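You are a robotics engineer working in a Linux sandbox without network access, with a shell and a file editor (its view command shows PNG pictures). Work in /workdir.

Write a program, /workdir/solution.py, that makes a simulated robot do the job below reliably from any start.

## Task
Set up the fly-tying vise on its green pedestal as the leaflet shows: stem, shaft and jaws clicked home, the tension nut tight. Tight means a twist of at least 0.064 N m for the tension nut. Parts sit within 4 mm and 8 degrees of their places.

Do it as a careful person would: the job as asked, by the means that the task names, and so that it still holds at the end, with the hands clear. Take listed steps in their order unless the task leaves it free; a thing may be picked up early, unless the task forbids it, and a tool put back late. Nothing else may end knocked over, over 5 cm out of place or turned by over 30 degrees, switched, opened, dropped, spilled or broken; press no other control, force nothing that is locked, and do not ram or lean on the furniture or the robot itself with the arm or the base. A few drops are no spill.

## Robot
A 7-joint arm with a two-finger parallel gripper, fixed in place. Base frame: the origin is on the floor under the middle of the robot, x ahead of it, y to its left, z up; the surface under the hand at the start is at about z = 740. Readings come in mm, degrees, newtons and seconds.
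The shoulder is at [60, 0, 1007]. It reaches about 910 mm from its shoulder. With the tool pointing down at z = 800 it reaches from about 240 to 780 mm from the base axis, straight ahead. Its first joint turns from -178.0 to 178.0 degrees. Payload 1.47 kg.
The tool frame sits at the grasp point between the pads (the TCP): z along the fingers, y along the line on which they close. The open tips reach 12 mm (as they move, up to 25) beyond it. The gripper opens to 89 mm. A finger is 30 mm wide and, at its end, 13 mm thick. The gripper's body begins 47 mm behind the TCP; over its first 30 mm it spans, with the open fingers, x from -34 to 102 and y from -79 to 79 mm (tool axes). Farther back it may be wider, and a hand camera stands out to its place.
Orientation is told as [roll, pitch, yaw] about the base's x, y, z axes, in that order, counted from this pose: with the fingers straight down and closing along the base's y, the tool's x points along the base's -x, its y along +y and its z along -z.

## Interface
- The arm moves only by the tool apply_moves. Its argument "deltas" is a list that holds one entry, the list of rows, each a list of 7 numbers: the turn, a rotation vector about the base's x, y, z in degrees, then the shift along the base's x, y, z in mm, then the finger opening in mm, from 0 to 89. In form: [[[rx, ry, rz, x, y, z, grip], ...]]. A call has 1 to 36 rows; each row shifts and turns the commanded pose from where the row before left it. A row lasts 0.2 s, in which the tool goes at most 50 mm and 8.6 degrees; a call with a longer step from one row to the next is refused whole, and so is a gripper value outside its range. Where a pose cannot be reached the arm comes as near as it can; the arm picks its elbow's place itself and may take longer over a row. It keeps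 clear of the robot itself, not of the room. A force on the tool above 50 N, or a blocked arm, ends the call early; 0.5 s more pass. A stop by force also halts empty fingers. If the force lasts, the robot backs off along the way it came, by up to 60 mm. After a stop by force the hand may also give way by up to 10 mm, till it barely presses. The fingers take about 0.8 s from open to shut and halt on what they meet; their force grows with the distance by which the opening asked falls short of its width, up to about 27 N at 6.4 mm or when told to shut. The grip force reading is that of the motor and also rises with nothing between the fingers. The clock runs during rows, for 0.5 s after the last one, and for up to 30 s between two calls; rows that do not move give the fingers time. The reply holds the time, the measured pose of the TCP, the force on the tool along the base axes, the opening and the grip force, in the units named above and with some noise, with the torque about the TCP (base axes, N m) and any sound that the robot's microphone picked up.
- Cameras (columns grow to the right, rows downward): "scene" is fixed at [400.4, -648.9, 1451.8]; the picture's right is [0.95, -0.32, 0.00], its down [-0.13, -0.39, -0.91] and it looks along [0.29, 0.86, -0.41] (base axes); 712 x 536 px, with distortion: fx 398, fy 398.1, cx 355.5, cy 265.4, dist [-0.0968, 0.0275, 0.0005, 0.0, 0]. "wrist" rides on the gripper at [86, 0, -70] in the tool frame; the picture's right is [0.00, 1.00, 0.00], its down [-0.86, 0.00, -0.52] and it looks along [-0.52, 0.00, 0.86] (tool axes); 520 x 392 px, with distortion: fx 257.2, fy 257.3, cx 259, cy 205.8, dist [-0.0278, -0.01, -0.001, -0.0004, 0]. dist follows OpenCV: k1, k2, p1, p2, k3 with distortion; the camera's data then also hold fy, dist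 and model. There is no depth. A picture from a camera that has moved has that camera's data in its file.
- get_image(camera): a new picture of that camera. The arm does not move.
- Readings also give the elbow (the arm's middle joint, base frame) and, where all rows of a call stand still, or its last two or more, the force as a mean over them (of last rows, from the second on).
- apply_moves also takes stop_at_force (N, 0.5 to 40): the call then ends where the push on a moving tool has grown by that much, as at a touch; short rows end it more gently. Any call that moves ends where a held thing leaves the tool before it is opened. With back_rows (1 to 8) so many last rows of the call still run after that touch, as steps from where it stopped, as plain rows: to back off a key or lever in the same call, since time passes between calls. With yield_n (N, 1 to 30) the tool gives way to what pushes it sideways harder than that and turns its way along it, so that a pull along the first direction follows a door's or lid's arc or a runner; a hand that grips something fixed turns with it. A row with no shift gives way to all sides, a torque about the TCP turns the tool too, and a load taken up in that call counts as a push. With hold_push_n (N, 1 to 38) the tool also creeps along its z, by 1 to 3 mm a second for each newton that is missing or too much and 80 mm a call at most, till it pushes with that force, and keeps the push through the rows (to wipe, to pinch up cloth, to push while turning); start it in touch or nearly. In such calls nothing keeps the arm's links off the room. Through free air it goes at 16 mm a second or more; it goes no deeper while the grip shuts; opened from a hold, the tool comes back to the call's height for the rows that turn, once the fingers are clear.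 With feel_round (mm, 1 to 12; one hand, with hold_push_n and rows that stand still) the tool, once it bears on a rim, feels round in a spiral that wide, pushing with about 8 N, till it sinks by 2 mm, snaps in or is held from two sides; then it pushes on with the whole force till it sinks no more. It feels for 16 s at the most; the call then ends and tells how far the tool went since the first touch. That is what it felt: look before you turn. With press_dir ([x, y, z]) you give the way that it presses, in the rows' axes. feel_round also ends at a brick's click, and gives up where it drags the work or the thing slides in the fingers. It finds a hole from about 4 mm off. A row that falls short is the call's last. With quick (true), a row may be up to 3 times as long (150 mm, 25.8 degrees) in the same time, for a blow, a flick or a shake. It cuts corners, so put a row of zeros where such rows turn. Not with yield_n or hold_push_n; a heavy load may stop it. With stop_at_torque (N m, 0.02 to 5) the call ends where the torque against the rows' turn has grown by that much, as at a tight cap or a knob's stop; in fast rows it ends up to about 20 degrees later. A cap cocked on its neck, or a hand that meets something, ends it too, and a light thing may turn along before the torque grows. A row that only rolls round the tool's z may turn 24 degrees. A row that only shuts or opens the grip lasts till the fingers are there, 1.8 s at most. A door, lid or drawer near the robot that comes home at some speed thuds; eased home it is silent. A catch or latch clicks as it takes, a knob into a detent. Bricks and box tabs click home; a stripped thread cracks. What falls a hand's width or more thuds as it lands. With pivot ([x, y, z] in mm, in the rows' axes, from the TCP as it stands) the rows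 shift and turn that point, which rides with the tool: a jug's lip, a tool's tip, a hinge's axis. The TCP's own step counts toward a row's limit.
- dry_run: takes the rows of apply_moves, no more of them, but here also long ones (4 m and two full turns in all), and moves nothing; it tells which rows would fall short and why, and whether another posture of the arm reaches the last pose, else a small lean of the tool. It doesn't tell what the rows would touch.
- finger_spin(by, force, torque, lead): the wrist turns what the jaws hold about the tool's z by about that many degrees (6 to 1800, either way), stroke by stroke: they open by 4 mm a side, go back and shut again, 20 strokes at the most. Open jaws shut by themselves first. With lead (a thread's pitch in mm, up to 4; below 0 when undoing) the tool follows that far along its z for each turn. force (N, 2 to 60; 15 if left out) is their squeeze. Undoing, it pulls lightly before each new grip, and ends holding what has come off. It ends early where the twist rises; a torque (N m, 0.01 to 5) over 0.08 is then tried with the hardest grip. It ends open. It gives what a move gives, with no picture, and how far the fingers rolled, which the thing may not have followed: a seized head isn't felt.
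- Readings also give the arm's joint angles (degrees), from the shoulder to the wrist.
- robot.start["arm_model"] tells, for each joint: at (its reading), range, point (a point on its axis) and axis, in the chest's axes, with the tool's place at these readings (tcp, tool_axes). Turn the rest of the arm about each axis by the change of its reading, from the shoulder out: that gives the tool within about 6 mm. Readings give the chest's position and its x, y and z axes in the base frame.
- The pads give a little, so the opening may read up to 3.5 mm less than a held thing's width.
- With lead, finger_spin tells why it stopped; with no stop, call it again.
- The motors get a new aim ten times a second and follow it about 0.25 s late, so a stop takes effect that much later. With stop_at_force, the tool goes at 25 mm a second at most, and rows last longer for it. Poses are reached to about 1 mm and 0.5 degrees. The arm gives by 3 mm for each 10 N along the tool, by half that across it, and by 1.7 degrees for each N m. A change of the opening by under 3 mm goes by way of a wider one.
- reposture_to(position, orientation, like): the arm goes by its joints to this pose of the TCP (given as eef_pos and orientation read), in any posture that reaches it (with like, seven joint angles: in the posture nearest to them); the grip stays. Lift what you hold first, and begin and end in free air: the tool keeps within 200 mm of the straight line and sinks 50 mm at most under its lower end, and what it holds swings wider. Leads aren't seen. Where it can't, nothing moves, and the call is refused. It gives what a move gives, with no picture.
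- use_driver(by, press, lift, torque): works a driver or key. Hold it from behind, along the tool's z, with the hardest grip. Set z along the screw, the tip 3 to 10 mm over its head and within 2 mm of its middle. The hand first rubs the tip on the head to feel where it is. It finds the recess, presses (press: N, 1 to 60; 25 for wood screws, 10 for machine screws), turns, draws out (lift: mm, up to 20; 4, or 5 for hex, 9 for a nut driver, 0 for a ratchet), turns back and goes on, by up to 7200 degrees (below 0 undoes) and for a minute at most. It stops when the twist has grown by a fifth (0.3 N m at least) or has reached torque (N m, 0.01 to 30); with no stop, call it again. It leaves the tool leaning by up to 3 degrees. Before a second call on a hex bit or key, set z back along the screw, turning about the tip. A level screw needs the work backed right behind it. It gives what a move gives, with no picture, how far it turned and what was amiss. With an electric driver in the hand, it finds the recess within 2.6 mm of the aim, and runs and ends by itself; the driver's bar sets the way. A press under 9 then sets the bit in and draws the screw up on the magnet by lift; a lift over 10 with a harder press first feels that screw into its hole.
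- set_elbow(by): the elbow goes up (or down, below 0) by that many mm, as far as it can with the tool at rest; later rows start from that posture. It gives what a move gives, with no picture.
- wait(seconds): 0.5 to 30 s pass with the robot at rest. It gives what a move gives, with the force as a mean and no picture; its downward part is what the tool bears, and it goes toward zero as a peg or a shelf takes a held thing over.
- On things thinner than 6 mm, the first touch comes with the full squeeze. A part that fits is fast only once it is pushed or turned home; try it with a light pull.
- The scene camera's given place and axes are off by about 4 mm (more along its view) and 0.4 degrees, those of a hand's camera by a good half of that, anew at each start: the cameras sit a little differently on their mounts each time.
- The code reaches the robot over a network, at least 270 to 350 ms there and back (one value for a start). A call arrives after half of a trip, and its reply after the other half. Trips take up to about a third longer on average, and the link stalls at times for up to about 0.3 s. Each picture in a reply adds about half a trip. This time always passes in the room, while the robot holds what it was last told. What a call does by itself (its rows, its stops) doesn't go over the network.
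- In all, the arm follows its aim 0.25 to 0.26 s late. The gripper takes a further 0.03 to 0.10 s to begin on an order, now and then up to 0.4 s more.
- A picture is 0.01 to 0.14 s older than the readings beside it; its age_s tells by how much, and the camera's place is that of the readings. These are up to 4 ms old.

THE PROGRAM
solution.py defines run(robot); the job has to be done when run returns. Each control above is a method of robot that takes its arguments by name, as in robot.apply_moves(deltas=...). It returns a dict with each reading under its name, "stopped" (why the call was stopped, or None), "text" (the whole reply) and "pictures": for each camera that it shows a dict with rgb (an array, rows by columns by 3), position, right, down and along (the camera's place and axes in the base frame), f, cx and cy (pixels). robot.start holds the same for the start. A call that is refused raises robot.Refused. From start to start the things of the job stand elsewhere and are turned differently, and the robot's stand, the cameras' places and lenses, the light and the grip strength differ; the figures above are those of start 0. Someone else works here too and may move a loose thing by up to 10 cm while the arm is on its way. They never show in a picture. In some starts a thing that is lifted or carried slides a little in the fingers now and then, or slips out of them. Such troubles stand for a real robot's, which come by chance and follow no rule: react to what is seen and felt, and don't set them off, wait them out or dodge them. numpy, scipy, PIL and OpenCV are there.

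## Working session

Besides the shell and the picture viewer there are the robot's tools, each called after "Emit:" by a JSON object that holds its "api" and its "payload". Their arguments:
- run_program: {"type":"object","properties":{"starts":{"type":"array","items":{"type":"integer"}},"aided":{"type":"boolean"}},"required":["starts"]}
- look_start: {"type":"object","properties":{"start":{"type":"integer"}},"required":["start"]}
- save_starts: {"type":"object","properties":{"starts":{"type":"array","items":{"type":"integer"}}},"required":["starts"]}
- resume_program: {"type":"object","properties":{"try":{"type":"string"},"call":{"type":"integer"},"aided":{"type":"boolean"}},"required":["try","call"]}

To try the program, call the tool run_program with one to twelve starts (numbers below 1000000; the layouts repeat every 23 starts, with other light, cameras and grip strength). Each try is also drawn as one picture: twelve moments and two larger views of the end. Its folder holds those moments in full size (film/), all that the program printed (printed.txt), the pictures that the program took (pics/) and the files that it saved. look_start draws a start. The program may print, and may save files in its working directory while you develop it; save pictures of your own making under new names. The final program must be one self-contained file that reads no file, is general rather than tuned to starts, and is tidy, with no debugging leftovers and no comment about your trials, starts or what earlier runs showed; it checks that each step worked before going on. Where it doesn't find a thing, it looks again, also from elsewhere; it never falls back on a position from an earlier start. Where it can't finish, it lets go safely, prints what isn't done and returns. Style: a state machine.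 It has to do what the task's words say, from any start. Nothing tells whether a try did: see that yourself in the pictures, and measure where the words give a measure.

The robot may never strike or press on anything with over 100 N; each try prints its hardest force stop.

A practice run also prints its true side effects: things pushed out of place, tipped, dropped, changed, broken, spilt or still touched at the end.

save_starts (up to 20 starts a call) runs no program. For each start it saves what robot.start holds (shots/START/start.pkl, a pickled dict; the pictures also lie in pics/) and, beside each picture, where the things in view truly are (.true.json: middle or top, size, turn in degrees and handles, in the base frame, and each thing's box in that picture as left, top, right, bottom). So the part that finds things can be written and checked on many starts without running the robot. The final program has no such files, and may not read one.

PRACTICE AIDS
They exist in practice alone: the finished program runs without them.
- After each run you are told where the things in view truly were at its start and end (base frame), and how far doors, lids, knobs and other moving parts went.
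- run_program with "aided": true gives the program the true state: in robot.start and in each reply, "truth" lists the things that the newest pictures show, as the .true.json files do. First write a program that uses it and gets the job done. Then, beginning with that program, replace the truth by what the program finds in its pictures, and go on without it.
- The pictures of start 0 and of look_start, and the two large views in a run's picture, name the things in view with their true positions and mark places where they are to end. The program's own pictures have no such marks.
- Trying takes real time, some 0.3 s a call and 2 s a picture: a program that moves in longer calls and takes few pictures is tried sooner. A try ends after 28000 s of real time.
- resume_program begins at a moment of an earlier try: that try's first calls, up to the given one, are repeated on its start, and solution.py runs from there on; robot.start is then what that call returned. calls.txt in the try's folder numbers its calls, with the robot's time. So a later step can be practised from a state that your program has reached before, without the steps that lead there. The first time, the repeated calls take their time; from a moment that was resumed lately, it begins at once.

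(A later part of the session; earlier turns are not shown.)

```bash
cd /workdir; cat src/h_grasp.py src/i_drag.py
```

```text
# ---------------------------------------------------------------------------
# Planning how a part gets from where it lies to where it is wanted.
# ---------------------------------------------------------------------------

PAD_CHAMFER = 2.0
PAD_SLACK = 2.0     # the pads keep so far clear of whatever stands out beside them
STROKE_OPENING = 4.0
FIRM = 2.2          # a grasp that costs more only serves to lay a part down again


@dataclass(eq=False)
class Grasp:
    tool: np.ndarray        # the tool's pose in the part's frame
    width: float
    cost: float
    fitting: bool           # whether the part may be put on with it


@cache
def grasps(part):
    """All ways to hold the part, the best first."""
    found = []
    leans = (0, 5, 10, 17, 25, 33, 45, 60, 75, 90, 120, 150)
    for pinch, lean in product(part.pinches, {sign * lean for lean in leans for sign in (1, -1)} | {180}):
        line = np.linspace(pinch.start, pinch.end, 41)
        length, tip = norm(line[-1] - line[0]), tip_reach(pinch.width)
        boxes, margins = hand_boxes(pinch.width + 2.8), SHUT_MARGINS[:, None]
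        boxes[:4, :, 0] += (-PAD_SLACK, PAD_SLACK)
        approach = rotation(pinch.across * lean) @ pinch.approach
        axes = frame(approach, np.cross(pinch.across, approach))
        local = line @ axes
        for aside, beyond in product((0, 5, -5, 9, -9, 12, -12, 14, -14), (12, 6, 2, -0.3, -1.2, -3, -6, -10)):
            origin = vec(local[20, 0] - aside, local[20, 1], local[:, 2].max() + beyond - tip)
            behind_tip = origin[2] + tip - local[:, 2]
            off_middle = np.abs(local[:, 0] - origin[0])[(behind_tip > PAD_CHAMFER) & (behind_tip < 38)]
            held, tool = length * (off_middle < 14.5).sum() / len(line), pose(axes @ origin, axes)
            if held < pinch.least or off_middle.min() > 10 or (
                    box_distances(boxes, apply(inverse(tool), part.shape.cloud)) < margins).any():
                continue
            cost = (pinch.cost + abs(lean) / 60 + abs(aside) / 30 + abs(beyond + 1.2) / 40
                    + 1.5 * max(0, 1 - held / min(length - 3.2, 16)))
            fitting = cost < FIRM if part.spare is None else (lean % 180, aside, -beyond) == (0, 0, part.spare)
            found += [Grasp(tool @ turn(Z, half), pinch.width, cost, fitting) for half in (0, 180)[:1 + part.spins % 2]]
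    return sorted(found, key=lambda grasp: grasp.cost)


@dataclass
class Transfer:
    grasp: Grasp
    at: np.ndarray          # the part's pose now, and
    goal: np.ndarray        # its pose then, both as the grasp takes it
    way: np.ndarray
    depth: float
    above: np.ndarray       # the posture from which the hand comes down
    before: np.ndarray      # the posture from which the part goes on
    short: float            # how far short of its goal the hand has to let go
    cost: float


def reachable(world, tool, others):
    """The cost of a pose, and the posture at the first of the others, if the
    arm can go straight between it and each of them."""
    there, found = world.posture(tool), []
    for other in others if there else ():
        found.append(world.posture(other, there[0], 20.0))
        if not found[-1] or np.abs(found[-1][0] - there[0]).max() > 42:
            return None
    return there and (there[1], found[0][0])


def pick_posture(world, tool, width, pull):
    """The cost of grasping with this pose, and the posture that starts it."""
    if tool[2, 2] > 0.02 or abs(tool[2, 1]) > 0.6:
        return None
    opening, room = min(width + FINGER_PLAY, WIDE_OPEN), 2.0
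    for stop in [tool @ shift(0, 0, -back) for back in (0, 12, 28, LIFT)]:
        if (room := min(room, world.hand_room(stop, opening))) < 0:
            return None
    found = reachable(world, tool, [tool @ shift(0, 0, -LIFT), shift(pull + LIFT * Z) @ tool])
    tips = finger_tips(tool, width)
    doubt = sum(max(0, 3 - cdist(tips, other).min(1).mean() / 4) for other in world.misses)
    return found and (found[0] + (2 - room) / 4 + doubt, found[1])


def place_posture(world, tool, width, way, depth, shorts):
    """The cost of putting a part on along way, the posture that starts it, and
    how far short of home the part must be let go. A short below zero asks for room to spare."""
    if tool[2, 2] > 0.3:
        return None
    opening = min(width + FINGER_PLAY, WIDE_OPEN)
    for short in shorts:
        end = shift(-short * way) @ tool
        if world.hand_room(end, opening) >= 0 and world.hand_room(end, width, SHUT_MARGINS) >= 0:
            stops = [shift(-back * way) @ tool for back in np.linspace(depth + 30, short, 5)[:-1]]
            stops += [end @ shift(0, 0, -back) for back in (25, LIFT)]
            found = all(world.hand_room(stop, opening) >= 0 for stop in stops) and reachable(
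                world, end, [stops[0], stops[-1]])
            return (found[0] + max(short, 0) / 40, found[1], max(short, 0)) if found else None
    return None


def picks(world, part, grasp):
    """The ways to take the part with this grasp: cost, first posture and the part's pose."""
    at, without, pull = world.poses[part.name], world.without(part.name), world.pull(part.name)
    for twin in part.twins:
        tool = at @ twin @ grasp.tool
        found = pick_posture(world, tool, grasp.width, pull)
        if found and all(without.hand_room(shift(pull + up * Z) @ tool, grasp.width, SHUT_MARGINS) >= 0
                         for up in (0, 15, 30, LIFT)):
            yield *found, at @ twin


def can_lift(world, part):
    raised = shift(world.pull(part.name) + LIFT * Z) @ world.poses[part.name]
    return world.without(part.name).load_room(part.shape, raised) >= 0


def can_take(world, part, most=np.inf):
    return can_lift(world, part) and any(any(picks(world, part, grasp)) for grasp in grasps(part) if grasp.cost < most)


def plan_transfer(world, part, goals, way, depth, shorts, choice, enough):
    """The best of the grasps that suits both where the part lies and one of
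    the goals; the search ends once a plan costs less than enough. A part that
    is not in the world is in the hand already."""
    best, without, in_hand = None, world.without(part.name), part.name not in world.poses
    for grasp in choice if in_hand or can_lift(world, part) else ():
        if best and best.cost < max(grasp.cost + 0.3, enough):
            break
        starts = [(0, np.zeros(7), None)] if in_hand else list(picks(world, part, grasp))
        ends = [(*found, goal) for goal in (goals if starts else ())
                if (found := place_posture(without, goal @ grasp.tool, grasp.width, way, depth, shorts))]
        for start, end in product(starts, ends):
            cost = grasp.cost + (start[0] + end[0]) / 2 + abs(start[1][6] - end[1][6]) / 1500
            if not best or cost < best.cost:
                best = Transfer(grasp, start[2], end[3], way, depth, start[1], end[1], end[2], cost)
    return best


def plan_fitting(world, part, choice, enough=0.0):
    """A transfer of the part to its place on the vise."""
    goal, way = world.goal(part)
    shorts = (-2,) if part.name in CLICKING else range(0, 32, 4) if part.depth > 60 else (0, 1.5, 3)
    return plan_transfer(world, part, [goal @ twin for twin in part.twins], way, part.depth, shorts,
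                         [grasp for grasp in choice if grasp.fitting], enough)


def free_poses(world, part, up, avoid, count=8):
    """Roomy places within easy reach for the part to rest in, away from the
    pedestal at any of the poses to avoid."""
    rest = resting_poses(part, [up])[0]
    others = KDTree(np.vstack([world.cloud((part.name,)), world.border])[:, :2])
    vise = KDTree(np.vstack([apply(at, PEDESTAL.cloud) for at in avoid])[:, :2])
    ahead, rated = bearing(avoid[0][:3, 3] - SHOULDER), []
    for reach, side, yaw in RANDOM.uniform((330, -55, 0), (620, 55, 360), (600, 3)):
        spot = SHOULDER + reach * heading(ahead + side)
        spot[2] = world.level(spot[None])[0]
        at = shift(spot) @ turn(Z, yaw) @ rest
        points = apply(at, part.shape.cloud[::4])[:, :2]
        room = min(others.query(points)[0].min(), vise.query(points)[0].min() - 70, 45)
        if room > 12 and world.on_table(spot):
            rated.append((room - abs(reach - 480) / 15, at))
    return [at for _, at in sorted(rated, key=lambda pair: -pair[0])[:count]]


def plan_parking(world, part, choice, avoid):
    """A transfer that lays the part down where it is easier to take. One that
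    is in the hand is laid down any way up if need be."""
    ups = [Z] if part.name not in HOLDERS or part.name == NUT else []
    others = [part.ups[k] for k in 1 + RANDOM.permutation(len(part.ups) - 1)]
    if part.name in world.poses:
        ups += sorted(others, key=lambda up: world.poses[part.name][2, :3] @ up > 0.9)
    else:
        ups += others + [-choice[0].tool[:3, 2]]
    for up in ups:
        rests = [at @ twin for at in free_poses(world, part, up, avoid, 3 if part.spins > 4 else 8)
                 for twin in part.twins]
        shorts = (0, 1.5) if np.ptp(part.shape.cloud @ up) > 14 else (0, 2, 4, 7)
        transfer = plan_transfer(world, part, rests, -Z, 0, range(0, 21, 3) if up is ups[-1] else shorts, choice, 2)
        if transfer:
            return transfer
    return None


def can_place(world, part):
    return bool(plan_fitting(world.without(part.name), part, grasps(part), np.inf))


def plan_stroke(world, part):
    """How to slide a flat part, with the finger tips on its top, to where it can be
    taken: the tool's pose on it, the posture above that, and the shift."""
    at, without, shape = world.poses[part.name], world.without(part.name), part.shape
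    cloud, top = apply(at, shape.cloud), apply(at, part.mark)
    top[2] = cloud[np.linalg.norm((cloud - top)[:, :2], axis=1) < 12, 2].max()
    if top[2] > world.level(top[None], 10)[0] + 14:
        return None
    tools, paths, others = [], [], KDTree(without.cloud()[:, :2])
    for lean, side, camera in product((10, 20, 30, 40, 50), (0, 20, -20, 40, -40), (1, -1)):
        outward = heading(bearing(top - SHOULDER) + side)
        axes = frame(-Z * np.cos(np.radians(lean)) + outward * np.sin(np.radians(lean)), camera * outward)
        tool = pose(top - axes @ (-15 * camera, 0, tip_reach(STROKE_OPENING)), axes)
        if found := without.posture(tool):
            tools.append((found[1] + lean / 50, tool))
    for length, side in product((30, 60, 100, 150, 200, 260), range(0, 360, 5)):
        path = np.linspace(0 * Z, length * heading(side), length // 10 + 1)
        if (world.on_table(top + 1.3 * path[-1]) and norm((top + path[-1] - SHOULDER)[:2]) < 730
                and abs(world.height(shape, at) - world.height(shape, shift(path[-1]) @ at)) < 2):
            rooms = np.array([others.query((cloud[::3] + step)[:, :2])[0].min() for step in path])
            if (rooms > min(rooms[0] - 1, 2)).all():
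                paths.append((length / 10 + np.maximum(15 - rooms, 0).sum(), path))
    for _, path in sorted(paths, key=lambda pair: pair[0])[:40]:
        there = without.copy()
        there.put(part.name, shape, shift(path[-1]) @ at)
        for _, tool in sorted(tools, key=lambda pair: pair[0]) if can_take(there, part, 0.4) else ():
            stops = [shift(step) @ tool for step in (30 * Z, 15 * Z, *path)]
            if all(without.hand_room(stop, STROKE_OPENING) >= 0 for stop in stops) and (
                    found := reachable(world, shift(path[-1] / 2) @ tool, [stops[0], tool, stops[-1]])):
                return tool, found[1], path[-1]
    return None


def blocker(world, part, able, spot):
    """The loose part near the spot without which the hand would be able to move this one."""
    def distance(name):
        return norm(apply(world.poses[name], PARTS[name].mark) - spot)
    others = [name for name in PARTS if name in world.poses and name not in (part.name, *world.mounted)]
    return next((name for name in sorted(others, key=distance)[:4] if able(world.without(name), part)), None)
# ---------------------------------------------------------------------------
# Planning how to slide the pedestal so that the hand can reach both ends of
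# the shaft. It is too heavy to lift; pulled sideways at a handle, it swings
# about a point on the far side of its middle.
# ---------------------------------------------------------------------------


@dataclass(eq=False)
class Handle:
    spot: np.ndarray        # where the finger tips go
    across: np.ndarray
    width: float

    @property
    def outward(self):
        return unit(self.spot * (1, 1, 0))

    def swing(self, angle):
        return turn(Z, angle, -105 * self.outward)

    def tools(self):
        return [pose(self.spot + tip_reach(self.width) * Z, frame(-Z, side * np.cross(self.across, Z)))
                for side in (1, -1)]


AT_SOCKET = Handle(vec(*SOCKET[:2], 19), Y, 21.8)
AT_RING = Handle(vec(*RING[:2], 17.4), unit(np.cross(Z, RING)), 25.6)
DRAGS = ([(handle, handle.swing(angle)) for handle in (AT_SOCKET, AT_RING) for angle in (6, -6)]
         + [(AT_SOCKET, shift(step * AT_SOCKET.outward)) for step in (12, -12)])


@cache
def level_strain(reach, angle):
    """The strain of a level hand at the shaft's nut end, with the pedestal so
    far from the shoulder and turned so far from its line."""
    pedestal = shift(SHOULDER[0] + reach, 0, TABLE) @ turn(Z, angle)
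    found = [reachable(World(), tool, [tool @ shift(0, 0, -60)]) for side in (Z, -Z)
             for tool in [pedestal @ pose(AXLE + 50 * X, frame(-X, side))]]
    return min([each[0] for each in found if each] + [99])


def well_turned(at, tolerance):
    line = (at[:3, 3] - SHOULDER)[:2]
    angle = abs(wrap(bearing(at[:3, 0]) - bearing(line)))
    return norm(apply(at, AXLE + 300 * X)[:2] - MAST) > 220 and all(
        level_strain(15 * round(norm(line) / 15), 3 * round((angle + off) / 3)) < 1.5
        for off in (-tolerance, 0, tolerance))


def awkward_parts(world, at, names):
    """Those of the named parts that could not be put on with the pedestal there, or a little nearer to them."""
    world = world.copy()
    world.move("pedestal", at)
    for part in PARTS.values():
        if part.name not in world.mounted:
            if part.name in names and part.name in world.poses:
                nearer = world.copy()
                nearer.move("pedestal", shift(12 * unit((world.poses[part.name] - at)[:3, 3] * (1, 1, 0))) @ at)
                if not all(plan_fitting(each, part, grasps(part), np.inf) for each in (nearer, world)):
                    yield part.name
            world.mount(part.name, at @ part.goal)


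def plan_drags(world):
    """The least dragging that turns the pedestal well and leaves the holders
    in reach: the steps as (handle, pose after it), and the parts in the way."""
    start = world.poses["pedestal"]
    loose = [name for name in PARTS if name in world.poses and name not in world.mounted and not world.in_holder(name)]
    held = [name for name in HOLDERS if world.in_holder(name)]
    fixed = world.copy()
    for name in loose:
        fixed.drop(name)
    clouds = [np.vstack([fixed.cloud(("pedestal", *world.mounted)), world.border])]
    clouds += [apply(world.poses[name], world.shapes[name].cloud) for name in loose]
    owners = np.repeat(np.arange(len(clouds)), [len(cloud) for cloud in clouds])
    points = np.vstack(clouds)
    keep = np.unique(np.c_[np.round(points / (6, 6, 30)), owners], axis=0, return_index=True)[1]
    keep = keep[np.linalg.norm(points[keep] - start[:3, 3], axis=1) < 420]
    points, owners = points[keep], owners[keep]

    def clearances(at, handle):
        local = apply(inverse(at), points)
        beside = np.linalg.norm(np.maximum(np.abs(local[:, :2]) - PEDESTAL_SIZE[:2] / 2, 0), axis=1)
        hand = np.linalg.norm(local[:, :2] - handle.spot[:2], axis=1) - 80
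        return np.where(local[:, 2] > 70, hand, beside)

    queue, visited, refused = [(0.0, 0, start, [], frozenset())], set(), []
    while queue and len(visited) < 40000 and len(refused) < 15:
        cost, _, at, steps, touched = heapq.heappop(queue)
        if well_turned(at, 12 if steps else 6) and not any(
                np.less(gap(at, other), (25, 10)).all() for other, _ in refused):
            plan = steps, [loose[owner - 1] for owner in touched]
            if not any(awkward_parts(fixed, at, held)):
                return plan
            refused.append((at, plan))
        for handle, motion in DRAGS:
            there = at @ motion
            key = (*np.round(there[:2, 3] / 8), round(bearing(there[:3, 0]) / 3), handle)
            if key in visited:
                continue
            visited.add(key)
            distances, before = clearances(there, handle), clearances(at, handle)
            room = distances[owners == 0].min(initial=99)
            if room >= min(12, before[owners == 0].min(initial=99) + 0.5):
                now = touched | set(owners[(distances < 14) & (owners > 0)])
                more = 1 + 3 * (not steps or steps[-1][0] is not handle) + 10 * len(now - touched) + max(0, 22 - room) / 6
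                heapq.heappush(queue, (cost + more, len(visited), there, steps + [(handle, there)], now))
    return refused[0][1] if refused else ([], [])
```

```bash
cd /workdir; sed -n 1,350p src/j_job.py
```

```text
# ---------------------------------------------------------------------------
# The job, as a state machine. Each state is a method that returns the next
# state; a Setback in any of them leads to recover.
# ---------------------------------------------------------------------------

SURVEY = ((375, 12, (-45, -15, 15, 45)), (500, 20, (44, 22, 0, -22, -44)),
          (590, 37, (-42.5, -25.5, -8.5, 8.5, 25.5, 42.5)))      # reach, tilt and bearings of its pictures
SIDE_LEANS = (15, 35, 55)
MOST_VISITS = 14        # to one state for one part
REVIEW = ("stacker funnel", "head", CRADLE, PLATE)      # what later steps may disturb
HOME = 2.5              # a part this near to its place is home
THREAD = 4.7            # the nut's way along the thread
EASING = 3.0            # the hand rises so much as it drags, which takes weight off the pedestal
TIGHT = 0.15            # the twist asked for on the nut, in N m


class Job:
    def __init__(self, robot):
        self.robot, self.arm, self.world = robot, Arm(robot), World()
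        self.world.floor = TABLE + 165      # until it is known what stands on the table
        self.ahead = 0.0                    # the bearing of the table's middle
        self.part = self.transfer = self.grasp = self.stroke = None
        self.held = None                    # the part's pose in the hand
        self.imprint = None                 # how it looked there
        self.hanging = None                 # the way down in the hand's axes, when it was last looked at
        self.unchecked = None               # the part that is thought to be on the vise, until that is seen
        self.exit = None                    # a pose to which the hand can back out
        self.last_seen = {}
        self.to_park, self.avoid, self.drags = [], [], []
        self.parking = self.engaged = self.turned = self.stale = self.reviewing = False
        self.tight = False                  # the nut
        self.to_review = list(REVIEW)
        self.visits, self.setbacks = Counter(), Counter()

    def run(self):
        state = self.find_pedestal
        while state:
            self.visits[state.__name__, self.part] += 1
            if self.visits[state.__name__, self.part] > MOST_VISITS and state != self.give_up:
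                state = self.give_up
            try:
                state = state()
            except (Setback, self.robot.Refused) as setback:
                print(f"{self.part.name if self.part else 'table'}: {setback}")
                state = self.recover

    # Helpers ---------------------------------------------------------------

    @property
    def load(self):
        return None if self.held is None else (self.part.shape, self.held)

    @property
    def fast(self):
        """The parts that have clicked, and the nut once it is tight."""
        return CLICKING[:max(self.arm.clicks, 0)] + (NUT,) * self.tight

    @property
    def loose(self):
        """The parts on the vise that have yet to be made fast."""
        return [part for name, part in PARTS.items()
                if name in (*CLICKING, NUT) and name in self.world.mounted and name not in self.fast]

    def travel(self, joints):
        for stage in self.world.route(self.arm.joints, joints, self.arm.opening, self.load):
            self.arm.jump(stage)
            self.exit = None

    def posture(self, tool, near, loyalty=20.0):
        found = self.world.posture(tool, near, loyalty)
        if not found:
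            raise NoWay("a pose is out of reach")
        return found[0]

    def hop(self, tool):
        """A short move through free air: by the joints, which is the more exact, if they need turn but little."""
        found = self.world.posture(tool, self.arm.joints, 5.0)
        if found and np.abs(found[0] - self.arm.joints).max() < 25:
            self.arm.jump(found[0])
        elif not self.arm.move(tool, 3, 4):
            raise Setback("the hand met something")

    def back_out(self):
        """Leaves a tight spot the way that the hand came. Tells whether it could."""
        way_out, self.exit = self.exit, None
        return way_out is None or self.arm.move(way_out, 5, 5 if self.load else 8)

    def look_from(self, postures):
        pictures = []
        for joints in postures:
            with suppress(NoWay):
                self.travel(joints)
                if not self.load:
                    self.arm.fingers(WIDE_OPEN)
                pictures.append(self.arm.look())
        if not pictures:
            raise Setback("there is no place to look from")
        return pictures

    def look_at(self, name, target, distance, count=3, leans=(0, 28, 50)):
        return self.look_from(self.world.views(target, count, distance, self.arm.joints, (name,), leans, self.load))

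    def look_beside(self, part, at):
        """Pictures of the whole of a part on the vise."""
        return self.look_at(part.name, apply(at, part.shape.middle), 95 + 0.7 * part.shape.radius, 3, SIDE_LEANS)

    def look_down(self, places):
        """Pictures from high above the table, for places given as reach, bearing and tilt."""
        def postures_above():
            for place in places:
                for tool in [shift(up * Z) @ survey_pose(*place) for up in (0, 40, 80, 120)]:
                    found = self.world.posture(tool, self.arm.joints)
                    if found and self.world.room(found[0], WIDE_OPEN, self.load) > 15:
                        yield found[0]
                        break
        return self.look_from(postures_above())

    def measure(self, name, guesses, spread, pictures):
        """The best match of a thing among those near it."""
        shape = PARTS[name].shape if name in PARTS else self.world.shapes[name]
        screens = self.world.screens(apply(guesses[0], shape.middle), (name,), shape.radius + 90)
        return best_fit(shape, guesses, spread, pictures, screens)

    def sight_pedestal(self):
        """Measures the pedestal anew; after a setback from farther off, with the parts that may have swung."""
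        world, at = self.world, self.world.poses["pedestal"]
        swinging = [name for name in (CRADLE, SIGHT_ARM) if name in world.mounted and self.stale]
        distance = 310 if swinging else 230 if "stem" in world.mounted else 150
        pictures = self.look_at("pedestal", apply(at, (10, 0, 25)), distance)
        guesses = []
        for reach, least in ((0, 0.5), (30, 0.38), (110, 0.33)):
            guesses.append(search(PEDESTAL, at, reach, range(-12, 13, 2), pictures, 2 + reach // 100) if reach else at)
            match = self.measure("pedestal", guesses, FLAT, pictures)
            if match.score > least:
                break
        else:
            raise Setback("the pedestal is not where it was")
        world.move("pedestal", match.at)
        self.stale = gap(at, match.at)[0] > 30
        for name in swinging:
            guess = search(PARTS[name].shape, world.poses[name], 0, range(0, 360, 2), pictures)
            match = self.measure(name, [world.poses[name], guess], (0.1, 0.1, 0.1, 0.1, 0.1, 3), pictures)
            if match.score > 0.33:
                world.move(name, match.at)

    def sight_mounted(self, name, target=None):
        """Measures a part on the vise anew: as a whole, or from close by at one place."""
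        world, shape, at = self.world, PARTS[name].shape, self.world.poses[name]
        if name == "stem":
            at = pose(at[:3, 3], frame(at[:3, 2], world.poses["pedestal"][:3, 0]))
        pictures = self.look_beside(PARTS[name], at) if target is None else self.look_at(name, target, 110, 3, SIDE_LEANS)
        guesses = [at, search(shape, at, 6, range(-30, 31, 2) if name in TILLERS else (0,), pictures)]
        match = self.measure(name, guesses, (1.5, 1.5, 1, 1, 1, 0.01) if name == "stem" else (2, 2, 1.5, 3, 3, 4), pictures)
        if match.score < 0.3:
            raise Setback(f"the {name} is not where it was")
        world.move(name, match.at)

    def sight_held(self):
        """A picture in the hand's own frame."""
        picture = self.arm.look()
        picture.carrier, picture.opening = np.eye(4), self.arm.opening + 3
        return picture

    def take_imprint(self, picture):
        shape, pivot = self.part.shape, apply(inverse(self.held), 15 * Z)
        seen = fit(shape, self.held, (0.7, 0.3, 0.01, 0.5, 1, 0.5), [picture], schedule=FINE, pivot=pivot)
        self.imprint, self.hanging = Imprint(shape, seen.at, picture), -self.arm.tool[2, :3]

    def slid(self):
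        """Tells whether the part has slid in the fingers, and notes by how much. One
        picture tells little of depth, so it is taken to slide a way that it has hung."""
        if self.arm.opening < 0.6 * self.grasp.width:
            raise Setback("it slipped out of the fingers")
        picture = self.sight_held()
        ways = [unit(way * (1, 0, 1)) for way in (self.hanging, -self.arm.tool[2, :3])]
        step = min(40 / self.part.shape.radius, 3)
        motions = [(shift(length * way) @ turn(Y, k * step, 15 * Z), 0.004 * abs(k) + 0.003 * abs(length))
                   for way in ways for length in np.arange(-3, 12, 0.6) for k in range(-8, 9)]
        share, motion = max(((self.imprint.agreement(motion, picture) - doubt, motion) for motion, doubt in motions),
                            key=lambda pair: pair[0])
        if share < self.imprint.agreement(np.eye(4), picture) + 0.12:
            return False
        self.held = motion @ self.held
        askew = self.part.spare is not None and abs(self.held[2, 2]) < np.cos(np.radians(5))
        self.grasp = replace(self.grasp, tool=inverse(self.held), fitting=self.grasp.fitting and not askew)
        self.take_imprint(picture)
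        return True

    def suppose(self, at):
        """Takes the part to be on the vise, no longer in the hand."""
        self.world.mount(self.part.name, at)
        self.held, self.unchecked, self.engaged = None, self.part, False

    def short_of(self, distance):
        """The tool's pose with the part so far short of its goal."""
        return shift(-distance * self.transfer.way) @ self.transfer.goal @ inverse(self.held)

    def left(self):
        """How far the held part still has to go."""
        return (self.transfer.goal - self.arm.tool @ self.held)[:3, 3] @ self.transfer.way

    def press(self, force, end):
        """Pushes the held part until it is so near to its goal, or comes no farther."""
        before = np.inf
        while end + 0.5 < (left := self.left()) < before - 0.7:
            self.arm.push(self.transfer.way, force, left - end)
            before = left

    def close_on(self, tool, width):
        """Goes from a pose behind the tool's pose to that pose, and grasps."""
        arm = self.arm
        self.exit = arm.aim
        tips = apply(tool, box_corners(hand_boxes(arm.grip)[:4]).reshape(-1, 3))
        slack = (tips[:, 2] - self.world.level(tips)).min()
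        if slack > 2.5:
            arm.move(tool, 3, 4)
        elif arm.move(tool @ shift(0, 0, -5), 3, 4):
            arm.move(shift(-(slack + 2) * Z) @ tool, 0.7, 2)
        miss = (inverse(tool) @ arm.tool)[:3, 3]
        self.world.misses.append(finger_tips(tool, width))
        if miss[2] < -2.5:
            raise Setback("the fingers met something on their way")
        arm.fingers(0)
        if not max(width - 4, 0.6 * width) < arm.opening < width + 2:
            raise Setback(f"the fingers closed to {arm.opening:.1f} mm instead of {width:.1f}")
        self.world.misses.pop()
        return miss * (1, 0, 1)

    def pinch_pose(self, poses, opening, near):
        """Of the tool poses the one that is best reached from straight behind, and the posture there."""
        options = [(found, tool) for tool in poses if (found := pick_posture(self.world, tool, opening, np.zeros(3)))]
        if not options:
            raise Setback("the hand has no room")
        (_, joints), tool = min(options, key=lambda pair: pair[0][0] + abs(pair[0][1][6] - near[6]) / 1000)
        return tool, joints

    # States: getting to know the table -------------------------------------

    def find_pedestal(self):
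        pictures = [Picture(shot) for shot in self.robot.start["pictures"].values()]
        start = bearing(self.arm.tool[:3, 3] - SHOULDER)
        for side in (0, -35, 35, -70):
            contrast, at = max((Overview([picture], 2500).green_patch() for picture in pictures),
                               key=lambda pair: pair[0])
            if contrast > 0.42:
                self.ahead = bearing(at[:3, 3] - SHOULDER)
                return self.survey
            pictures = self.look_down([(500, start + side, 25)])
        raise Setback("the pedestal is not to be seen")

    def survey(self):
        world, pictures = self.world, []
        first = world.cloth is None
        for _ in range(2):
            offset = RANDOM.uniform(-11, 11) if pictures or not first else 0
            way = 1 if wrap(bearing(self.arm.tool[:3, 3] - SHOULDER) - self.ahead) < 0 else -1
            pictures += self.look_down([(max(reach + 3 * offset, 375), self.ahead + way * side + offset, tilt)
                                        for reach, tilt, sides in SURVEY for side in sides])
            take_stock(world, pictures, first)
            if all(name in world.poses for name in PARTS) or not first:
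                break
        self.stale = True
        return self.calibrate if first else self.choose

    def calibrate(self):
        """Corrects the camera's mount, and with it the pedestal's pose, in close pictures."""
        world, at = self.world, self.world.poses["pedestal"]
        pictures = self.look_at("pedestal", apply(at, (10, 0, 25)), 150, 4)
        pictures += self.look_at("pedestal", apply(at, SOCKET), 105)
        screens, fits = world.screens(at[:3, 3], ("pedestal",)), []
        for mount in (self.arm.mount.copy(), CAMERA_MOUNT):
            self.arm.mount[:] = mount
            fits.append((fit(PEDESTAL, at, FLAT, pictures, screens, ROUGH + FINE, True), self.arm.mount.copy()))
        match, self.arm.mount[:] = max(fits, key=lambda pair: pair[0].score)
        if match.score < 0.42:
            self.arm.mount[:], world.cloth = CAMERA_MOUNT, None
            raise Setback("the pedestal is not where it was")
        world.move("pedestal", match.at)
        self.stale = False
        return self.choose

    # States: one part -------------------------------------------------------

    def choose(self):
        pending = [part for part in PARTS.values() if part.name not in self.world.mounted]
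        if self.loose and not self.load:
            self.unchecked = self.loose[0]
        if self.unchecked:
            self.part, self.parking = self.unchecked, False
            return self.check
        if not pending:
            self.part = None
            return self.inspect
        if not self.load:
            self.parking = bool(self.to_park)
            self.part = PARTS[self.to_park[0]] if self.parking else pending[0]
            if not self.parking and self.part.name == "stem" and not self.turned:
                return self.turn_pedestal
        return self.aim

    def aim(self):
        """Measures the thing onto which the part goes, where it first meets it."""
        world, part = self.world, self.part
        while self.stale:
            self.sight_pedestal()
        if part.base != "pedestal" and part.base in world.mounted and not self.parking:
            goal, way = world.goal(part)
            cloud = apply(world.poses[part.base], world.shapes[part.base].cloud)
            entry = cloud[np.linalg.norm(cloud - goal[:3, 3] + part.depth * way, axis=1).argmin()]
            self.sight_mounted(part.base, entry + 10 * way)
        return self.plan if self.load else self.find

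    def find(self):
        world, part = self.world, self.part
        if part.name not in world.poses:
            return self.hunt
        middle = apply(world.poses[part.name], part.shape.middle)
        pictures = self.look_at(part.name, middle, 95 + 0.7 * part.shape.radius)
        for name, board in BOARDS.items():
            if cdist(apply(world.poses[name], board.cloud), [apply(world.poses[part.name], part.mark)]).min() < 45:
                match = fit(board, world.poses[name], (2, 2, 0.01, 0.01, 0.01, 0.3), pictures, world.screens(middle, (name,)))
                if match.score > 0.3:
                    world.move(name, match.at)
        match = close_match(part, world, pictures)
        self.last_seen[part.name] = middle
        if match.score < 0.36 - 0.01 * self.visits["find", part]:
            if match.score < 0.24:
                world.blanks.append((part.name, apply(world.poses[part.name], part.mark)))
            world.drop(part.name)
            return self.hunt
        world.put(part.name, part.shape, match.at)
        return self.find if norm(apply(match.at, part.shape.middle) - middle) > 15 else self.plan

    def hunt(self):
        """Looks round the place where the part was last seen; now and then also on the vise."""
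        world, name = self.world, self.part.name
        if name in self.last_seen:
            spot = vec(*self.last_seen.pop(name)[:2], TABLE + 10)
            pictures = self.look_at(name, spot, 215 + self.part.shape.radius, 5, (0, 15, 30))
            find_parts([name], pictures, world, CELLS[np.linalg.norm(CELLS - spot, axis=2) < 190], True)
        if name in world.poses:
            return self.find
        if name in world.handled and not self.parking and self.visits["hunt", self.part] % 3 == 2:
            self.suppose(world.goal(self.part)[0])
            return self.check
        return self.survey

    def plan(self):
        """Plans to put the part on; else to lay it, or a part that is in the way, elsewhere."""
        world, part = self.world, self.part
```

```bash
cd /workdir; sed -n 351,700p src/j_job.py
```

```text
        choice = [self.grasp] if self.load else grasps(part)
        if self.load and (self.loose or (self.setbacks[part] % 3 == 2 and part.name != PLATE)):
            self.parking = True
        self.transfer = None if self.parking else plan_fitting(world, part, choice)
        if not self.transfer and not self.load:
            if not can_take(world, part):
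                self.stroke = plan_stroke(world, part)
                if self.stroke:
                    return self.slide
                return self.clear_away(blocker(world, part, can_take, apply(world.poses[part.name], part.mark)))
            if not self.parking and not can_place(world, part):
                return self.clear_away(blocker(world, part, can_place, world.goal(part)[0][:3, 3]))
        if not self.transfer:
            self.parking = True
            self.transfer = plan_parking(world, part, choice, [world.poses["pedestal"]] + self.avoid)
        if not self.transfer:
            raise Setback("there is no place to lay it")
        self.grasp = self.transfer.grasp
        return self.carry if self.load else self.take

    def clear_away(self, name):
        if not name or name in self.to_park:
            raise Setback("the hand has no room for it")
        self.to_park.insert(0, name)
        return self.choose

    def slide(self):
        arm, name, (tool, above, step) = self.arm, self.part.name, self.stroke
        arm.fingers(STROKE_OPENING)
        self.travel(above)
        self.exit = arm.aim
        if not arm.move(shift(5 * Z) @ tool, 3, 4):
            raise Setback("the fingers met something on their way")
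        arm.move(shift(-3 * Z) @ tool, 0.7, 2)
        arm.wipe(step, 4)
        self.world.move(name, shift(step) @ self.world.poses[name])
        self.exit = shift(30 * Z) @ arm.aim
        self.back_out()
        return self.find

    def take(self):
        arm, world, part, transfer = self.arm, self.world, self.part, self.transfer
        arm.fingers(min(arm.grip, self.grasp.width + FINGER_PLAY))
        self.travel(transfer.above)
        arm.fingers(self.grasp.width + FINGER_PLAY)
        glance = self.measure(part.name, [transfer.at], (1, 1, 1, 1, 1, 1), [arm.look()])
        if glance.score < 0.2 and self.visits["take", part] != 3:
            world.drop(part.name)
            return self.hunt
        miss = self.close_on(transfer.at @ self.grasp.tool, self.grasp.width)
        pull = world.pull(part.name)
        self.held = shift(-miss) @ inverse(self.grasp.tool)
        world.drop(part.name), world.handled.add(part.name)
        self.take_imprint(self.sight_held())
        self.exit = shift(pull + LIFT * Z) @ arm.aim
        if (pull.any() and not arm.move(shift(pull) @ arm.aim, 2, 8)) or not arm.move(self.exit, 3, 8):
            self.last_seen[part.name], self.held = arm.tool[:3, 3], None
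            raise Setback("it does not come free")
        return self.carry

    def carry(self):
        transfer = self.transfer
        self.travel(self.posture(self.short_of(transfer.depth + 30), transfer.before))
        if self.slid():
            return self.plan
        self.exit = self.arm.aim
        if self.parking:
            return self.lay_down
        if self.part.name == PLATE:
            return self.slot_in
        self.hop(self.short_of(transfer.depth + 4.5))
        return self.put_on

    def lay_down(self):
        self.arm.move(self.short_of(self.transfer.short or -3), 1.5, 3)
        if self.left() > self.transfer.short + 6:
            raise Setback("it met something on its way down")
        return self.let_go

    def put_on(self):
        """Pushes the part along its way. Where it sticks, the hand feels round for the way."""
        arm, part, way = self.arm, self.part, self.transfer.way
        end, slack = (THREAD, 1.4) if part.name == NUT else (self.transfer.short, HOME)
        force, clicks = 4 if way[2] < -0.5 else 3, arm.clicks
        self.engaged, self.unchecked = True, None
        for radius in (2.5, 4, 4, 5, 0):
            self.press(force, end)
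            if self.left() < -2 * HOME:
                raise Setback("it went past its place")
            if arm.clicks < clicks:
                raise Setback("it pushed another part loose")
            if self.left() < end + slack or arm.clicks > clicks:
                break
            if not radius:
                raise Setback(f"it sticks {self.left():.1f} mm short of its place")
            arm.push(way, force, 8, feel_round=radius)
        if part.name in CLICKING:
            for harder in (1, 1.5, 2, 2.5):
                if arm.clicks == clicks:
                    arm.push(way, force * harder, 6)
            if arm.clicks == clicks:
                arm.push(-way, 2.5, 6)
                if self.left() > HOME + 1:
                    raise Setback("it does not click")
            arm.clicks = CLICKING.index(part.name) + 1
        return self.tighten if part.name == NUT else self.let_go

    def slot_in(self):
        """Lowers the plate into its clip, which would swing along if the hand felt round. Seen edge-on,
        the plate may have slid unnoticed; so it is in once it goes well below where the clip's rim was felt."""
        arm, way, rim = self.arm, self.transfer.way, self.part.depth
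        self.engaged, self.unchecked = True, None
        for aside in (0, 0.9, -0.9, 3.4, 0, -1.8, 1.8):
            self.hop(self.short_of(rim + 10) @ shift(aside * Y))
            self.press(4, self.transfer.short)
            left = self.left()
            if left < -2 * HOME:
                raise Setback("it went past its place")
            if left < rim - 5:
                return self.let_go
            rim = max(rim, left)
            arm.move(shift(-(self.part.depth + 6) * way) @ arm.aim, 2, 5)
        raise Setback("it does not go into its clip")

    def tighten(self):
        arm, goal, way = self.arm, self.transfer.goal, self.transfer.way
        depth = self.held
        arm.push(way, 1.5, 0)
        self.suppose(arm.tool @ self.held)
        for _ in range(7):
            self.tight = arm.spin(540, TIGHT)
            if self.tight or NUT not in [part.name for part in self.loose[:1]]:
                break
            self.hop(shift(goal[:3, 3] - way * ((goal - arm.tool @ depth)[:3, 3] @ way)) @ pose(
                axes=frame(way, arm.tool[:3, 0])) @ shift(-depth[:3, 3]))
        self.exit = arm.aim @ shift(0, 0, -LIFT)
        self.back_out()
        return self.choose

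    def let_go(self):
        arm, world, part = self.arm, self.world, self.part
        if self.parking:
            world.put(part.name, part.shape, self.transfer.goal)
            self.held, self.to_park = None, [name for name in self.to_park if name != part.name]
        else:
            if part.name not in CLICKING:
                arm.push(self.transfer.way, 1, 0)
            self.suppose(arm.tool @ self.held)
        self.exit = arm.aim @ shift(0, 0, -LIFT)
        arm.fingers(self.grasp.width + FINGER_PLAY)
        self.back_out()
        return self.choose

    def check(self):
        """Looks whether the part sits in its place."""
        world, part, pictures = self.world, self.part, []
        self.sight_pedestal()
        if part.base in TILLERS:
            self.sight_mounted(part.base)
        goal, way = world.goal(part)
        for swings in ((0,), range(0, 360, 3) if part.base == "stem" and part.spins == 1 else (0,)):
            pictures += self.look_beside(part, goal)
            line = scattered([goal @ turn(Z, angle) for angle in swings],
                             -np.outer(np.arange(0, part.depth + 8, 1.5), way))
            guesses = [goal, line[rate(part.shape, line, pictures, 1.5).argmax()]]
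            guesses.append(polish(part.shape, guesses[1], (1, 1, 2, 3, 3, 4), pictures)[0])
            match = self.measure(part.name, guesses, (2, 2, 3, 3, 3, 4), pictures)
            if match.score > 0.36:
                break
        if part.name == CUP:
            match.at = by_mouth(match.at, pictures)
        offset = goal[:3, 3] - match.at[:3, 3]
        left, tilt = offset @ way, angle_between(match.at[:3, 2], goal[:3, 2])
        if match.score < 0.27 or norm(offset - left * way) > 4 or tilt > 12:
            self.last_seen[part.name], self.unchecked = goal[:3, 3], None
            self.tight &= part.name != NUT
            world.drop(part.name)
            if match.score > 0.27:
                world.put(part.name, part.shape, match.at)
            raise Setback("it is not on the vise")
        world.mount(part.name, match.at)
        if left > HOME * (1 + self.reviewing) and part.name not in self.fast:
            return self.press_down if part.base == "stem" and part.name != "head" else self.regrip
        if part in self.loose:
            return self.regrip
        self.unchecked = part if part.name in TILLERS else None
        return self.straighten if self.unchecked else self.choose

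    def regrip(self):
        """Takes hold again of a part that is on its way but not home."""
        world, part = self.world, self.part
        self.transfer = transfer = plan_fitting(world.without(part.name), part, grasps(part))
        if not transfer:
            raise Setback("the hand has no room for it")
        self.grasp = grasp = transfer.grasp
        tool = shift((world.poses[part.name] - transfer.goal)[:3, 3]) @ transfer.goal @ grasp.tool
        self.arm.fingers(grasp.width + FINGER_PLAY)
        self.travel(self.posture(tool @ shift(0, 0, -LIFT), transfer.before))
        self.held = shift(-self.close_on(tool, grasp.width)) @ inverse(grasp.tool)
        self.take_imprint(self.sight_held())
        world.drop(part.name)
        self.exit = self.short_of(part.depth + 30)
        return self.put_on

    def press_down(self):
        """Pushes a ring down the stem with the finger tips."""
        arm, world, part = self.arm, self.world, self.part
        goal, way = world.goal(part)
        top = part.shape.bounds[0, 1, 2] + tip_reach(11.5)
        left = (goal - world.poses[part.name])[:3, 3] @ way
        tools = [goal @ pose((0, 0, top + left + 10), frame(-Z, heading(side))) for side in range(0, 360, 45)]
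        tool, above = self.pinch_pose(tools, 14, arm.joints)
        arm.fingers(14 + FINGER_PLAY)
        self.travel(above)
        self.exit = arm.aim
        if arm.move(tool, 3, 4):
            arm.fingers(11.5)
            arm.move(shift((left + 12) * way) @ tool, 1.5, 5)
            arm.fingers(20)
        self.back_out()
        return self.check

    def straighten(self):
        """Turns a part that swings about the stem to its place."""
        arm, world, part = self.arm, self.world, self.part
        name = SIGHT_ARM if part.name == PLATE else part.name
        swing = wrap(bearing(world.poses["pedestal"][:3, 0]) - bearing(world.poses[name][:3, 0]))
        if abs(swing) < 1 + 0.2 * self.visits["straighten", part]:
            self.unchecked = None
            return self.choose
        at, (spot, width) = world.poses[part.name], TILLERS[part.name]
        level = pose(apply(at, spot) + tip_reach(width) * Z, frame(Z, at[:3, 0]))
        tool, above = self.pinch_pose([level @ pose(axes=frame(-Z, side)) for side in (X, -X)], width, arm.joints)
        arm.fingers(width + FINGER_PLAY)
        self.travel(above)
        self.exit = arm.aim
        if arm.move(tool, 3, 3):
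            arm.fingers(width + 0.5)
            count = int(abs(swing) / 6) + 1
            for share in np.arange(1, count + 1) / count:
                if not arm.move(turn(Z, swing * share, world.poses["stem"][:3, 3]) @ tool, 3, 5):
                    break
            world.move(name, arm.tool @ inverse(tool) @ world.poses[name])
            self.exit = arm.aim @ shift(0, 0, -LIFT)
            arm.fingers(width + FINGER_PLAY)
        self.back_out()
        self.sight_mounted(name)
        return self.straighten

    # States: the pedestal ---------------------------------------------------

    def turn_pedestal(self):
        """Plans the pedestal's turn, and which parts have to be laid elsewhere."""
        world = self.world
        while self.stale:
            self.sight_pedestal()
        self.drags, self.to_park = plan_drags(world) if self.visits["drag", self.part] < 10 else ([], [])
        self.avoid = [at for _, at in self.drags]
        if not self.drags:
            self.turned = True
            loose = [name for name in PARTS if not world.in_holder(name)]
            self.to_park = list(awkward_parts(world, world.poses["pedestal"], loose))
        return self.choose if self.to_park or self.turned else self.drag

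    def drag(self):
        arm, world, handle = self.arm, self.world, self.drags[0][0]
        stops = [at for _, at in takewhile(lambda step: step[0] is handle, self.drags[:4])]
        start = world.poses["pedestal"]
        tools = [start @ tool for tool in handle.tools() if reachable(world, start @ tool, [stops[-1] @ tool])]
        tool, above = self.pinch_pose(tools, handle.width, arm.joints)
        arm.fingers(handle.width + FINGER_PLAY)
        self.travel(above)
        self.stale = True
        tool = tool @ shift(self.close_on(tool, handle.width) * Z)
        for at in stops:
            moved = arm.move(shift(EASING * Z) @ at @ inverse(start) @ tool, 3, 30)
            self.exit = arm.aim @ shift(0, 0, -LIFT - 15)
            if not moved:
                raise Setback("the pedestal does not slide")
            world.move("pedestal", at)
        arm.fingers(handle.width + 14)
        self.back_out()
        return self.turn_pedestal

    # States: setbacks and the end -------------------------------------------

    def recover(self):
        arm, world = self.arm, self.world
        self.setbacks[self.part] += 1
        arm.rest()
        if self.load and arm.opening < 0.6 * self.grasp.width:
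            self.last_seen[self.part.name], self.held = arm.tool[:3, 3], None
            if self.engaged:
                self.suppose(self.transfer.goal)
        if not self.load and arm.grip == 0:
            arm.fingers(arm.opening + FINGER_PLAY)
        if not self.back_out() and self.engaged:
            return self.let_go
        self.engaged, self.stale = False, True
        if world.cloth is None:
            return self.survey if "pedestal" in world.poses else self.find_pedestal
        return self.survey if self.setbacks[self.part] % 3 == 0 and not self.load else self.choose

    def inspect(self):
        """Has the parts checked again that later steps may have disturbed."""
        if not self.to_review:
            return self.finish
        self.unchecked, self.reviewing = PARTS[self.to_review.pop(0)], True
        return self.choose

    def give_up(self):
        """Lays down what the hand holds."""
        with suppress(Setback, self.robot.Refused):
            self.back_out()
            if self.load:
                self.parking = True
                self.transfer = plan_parking(self.world, self.part, [self.grasp], [self.world.poses["pedestal"]])
                if self.transfer:
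                    self.travel(self.transfer.before)
                    self.lay_down()
                    self.let_go()
        return self.finish

    def finish(self):
        with suppress(Setback, self.robot.Refused):
            self.look_down([(400, self.ahead, 0)])
        undone = [name for name, part in PARTS.items() if name not in self.world.mounted or part is self.unchecked]
        print(f"Not done: {', '.join(undone)}." if undone else "The vise is set up.")
        return None


def run(robot):
    Job(robot).run()
```

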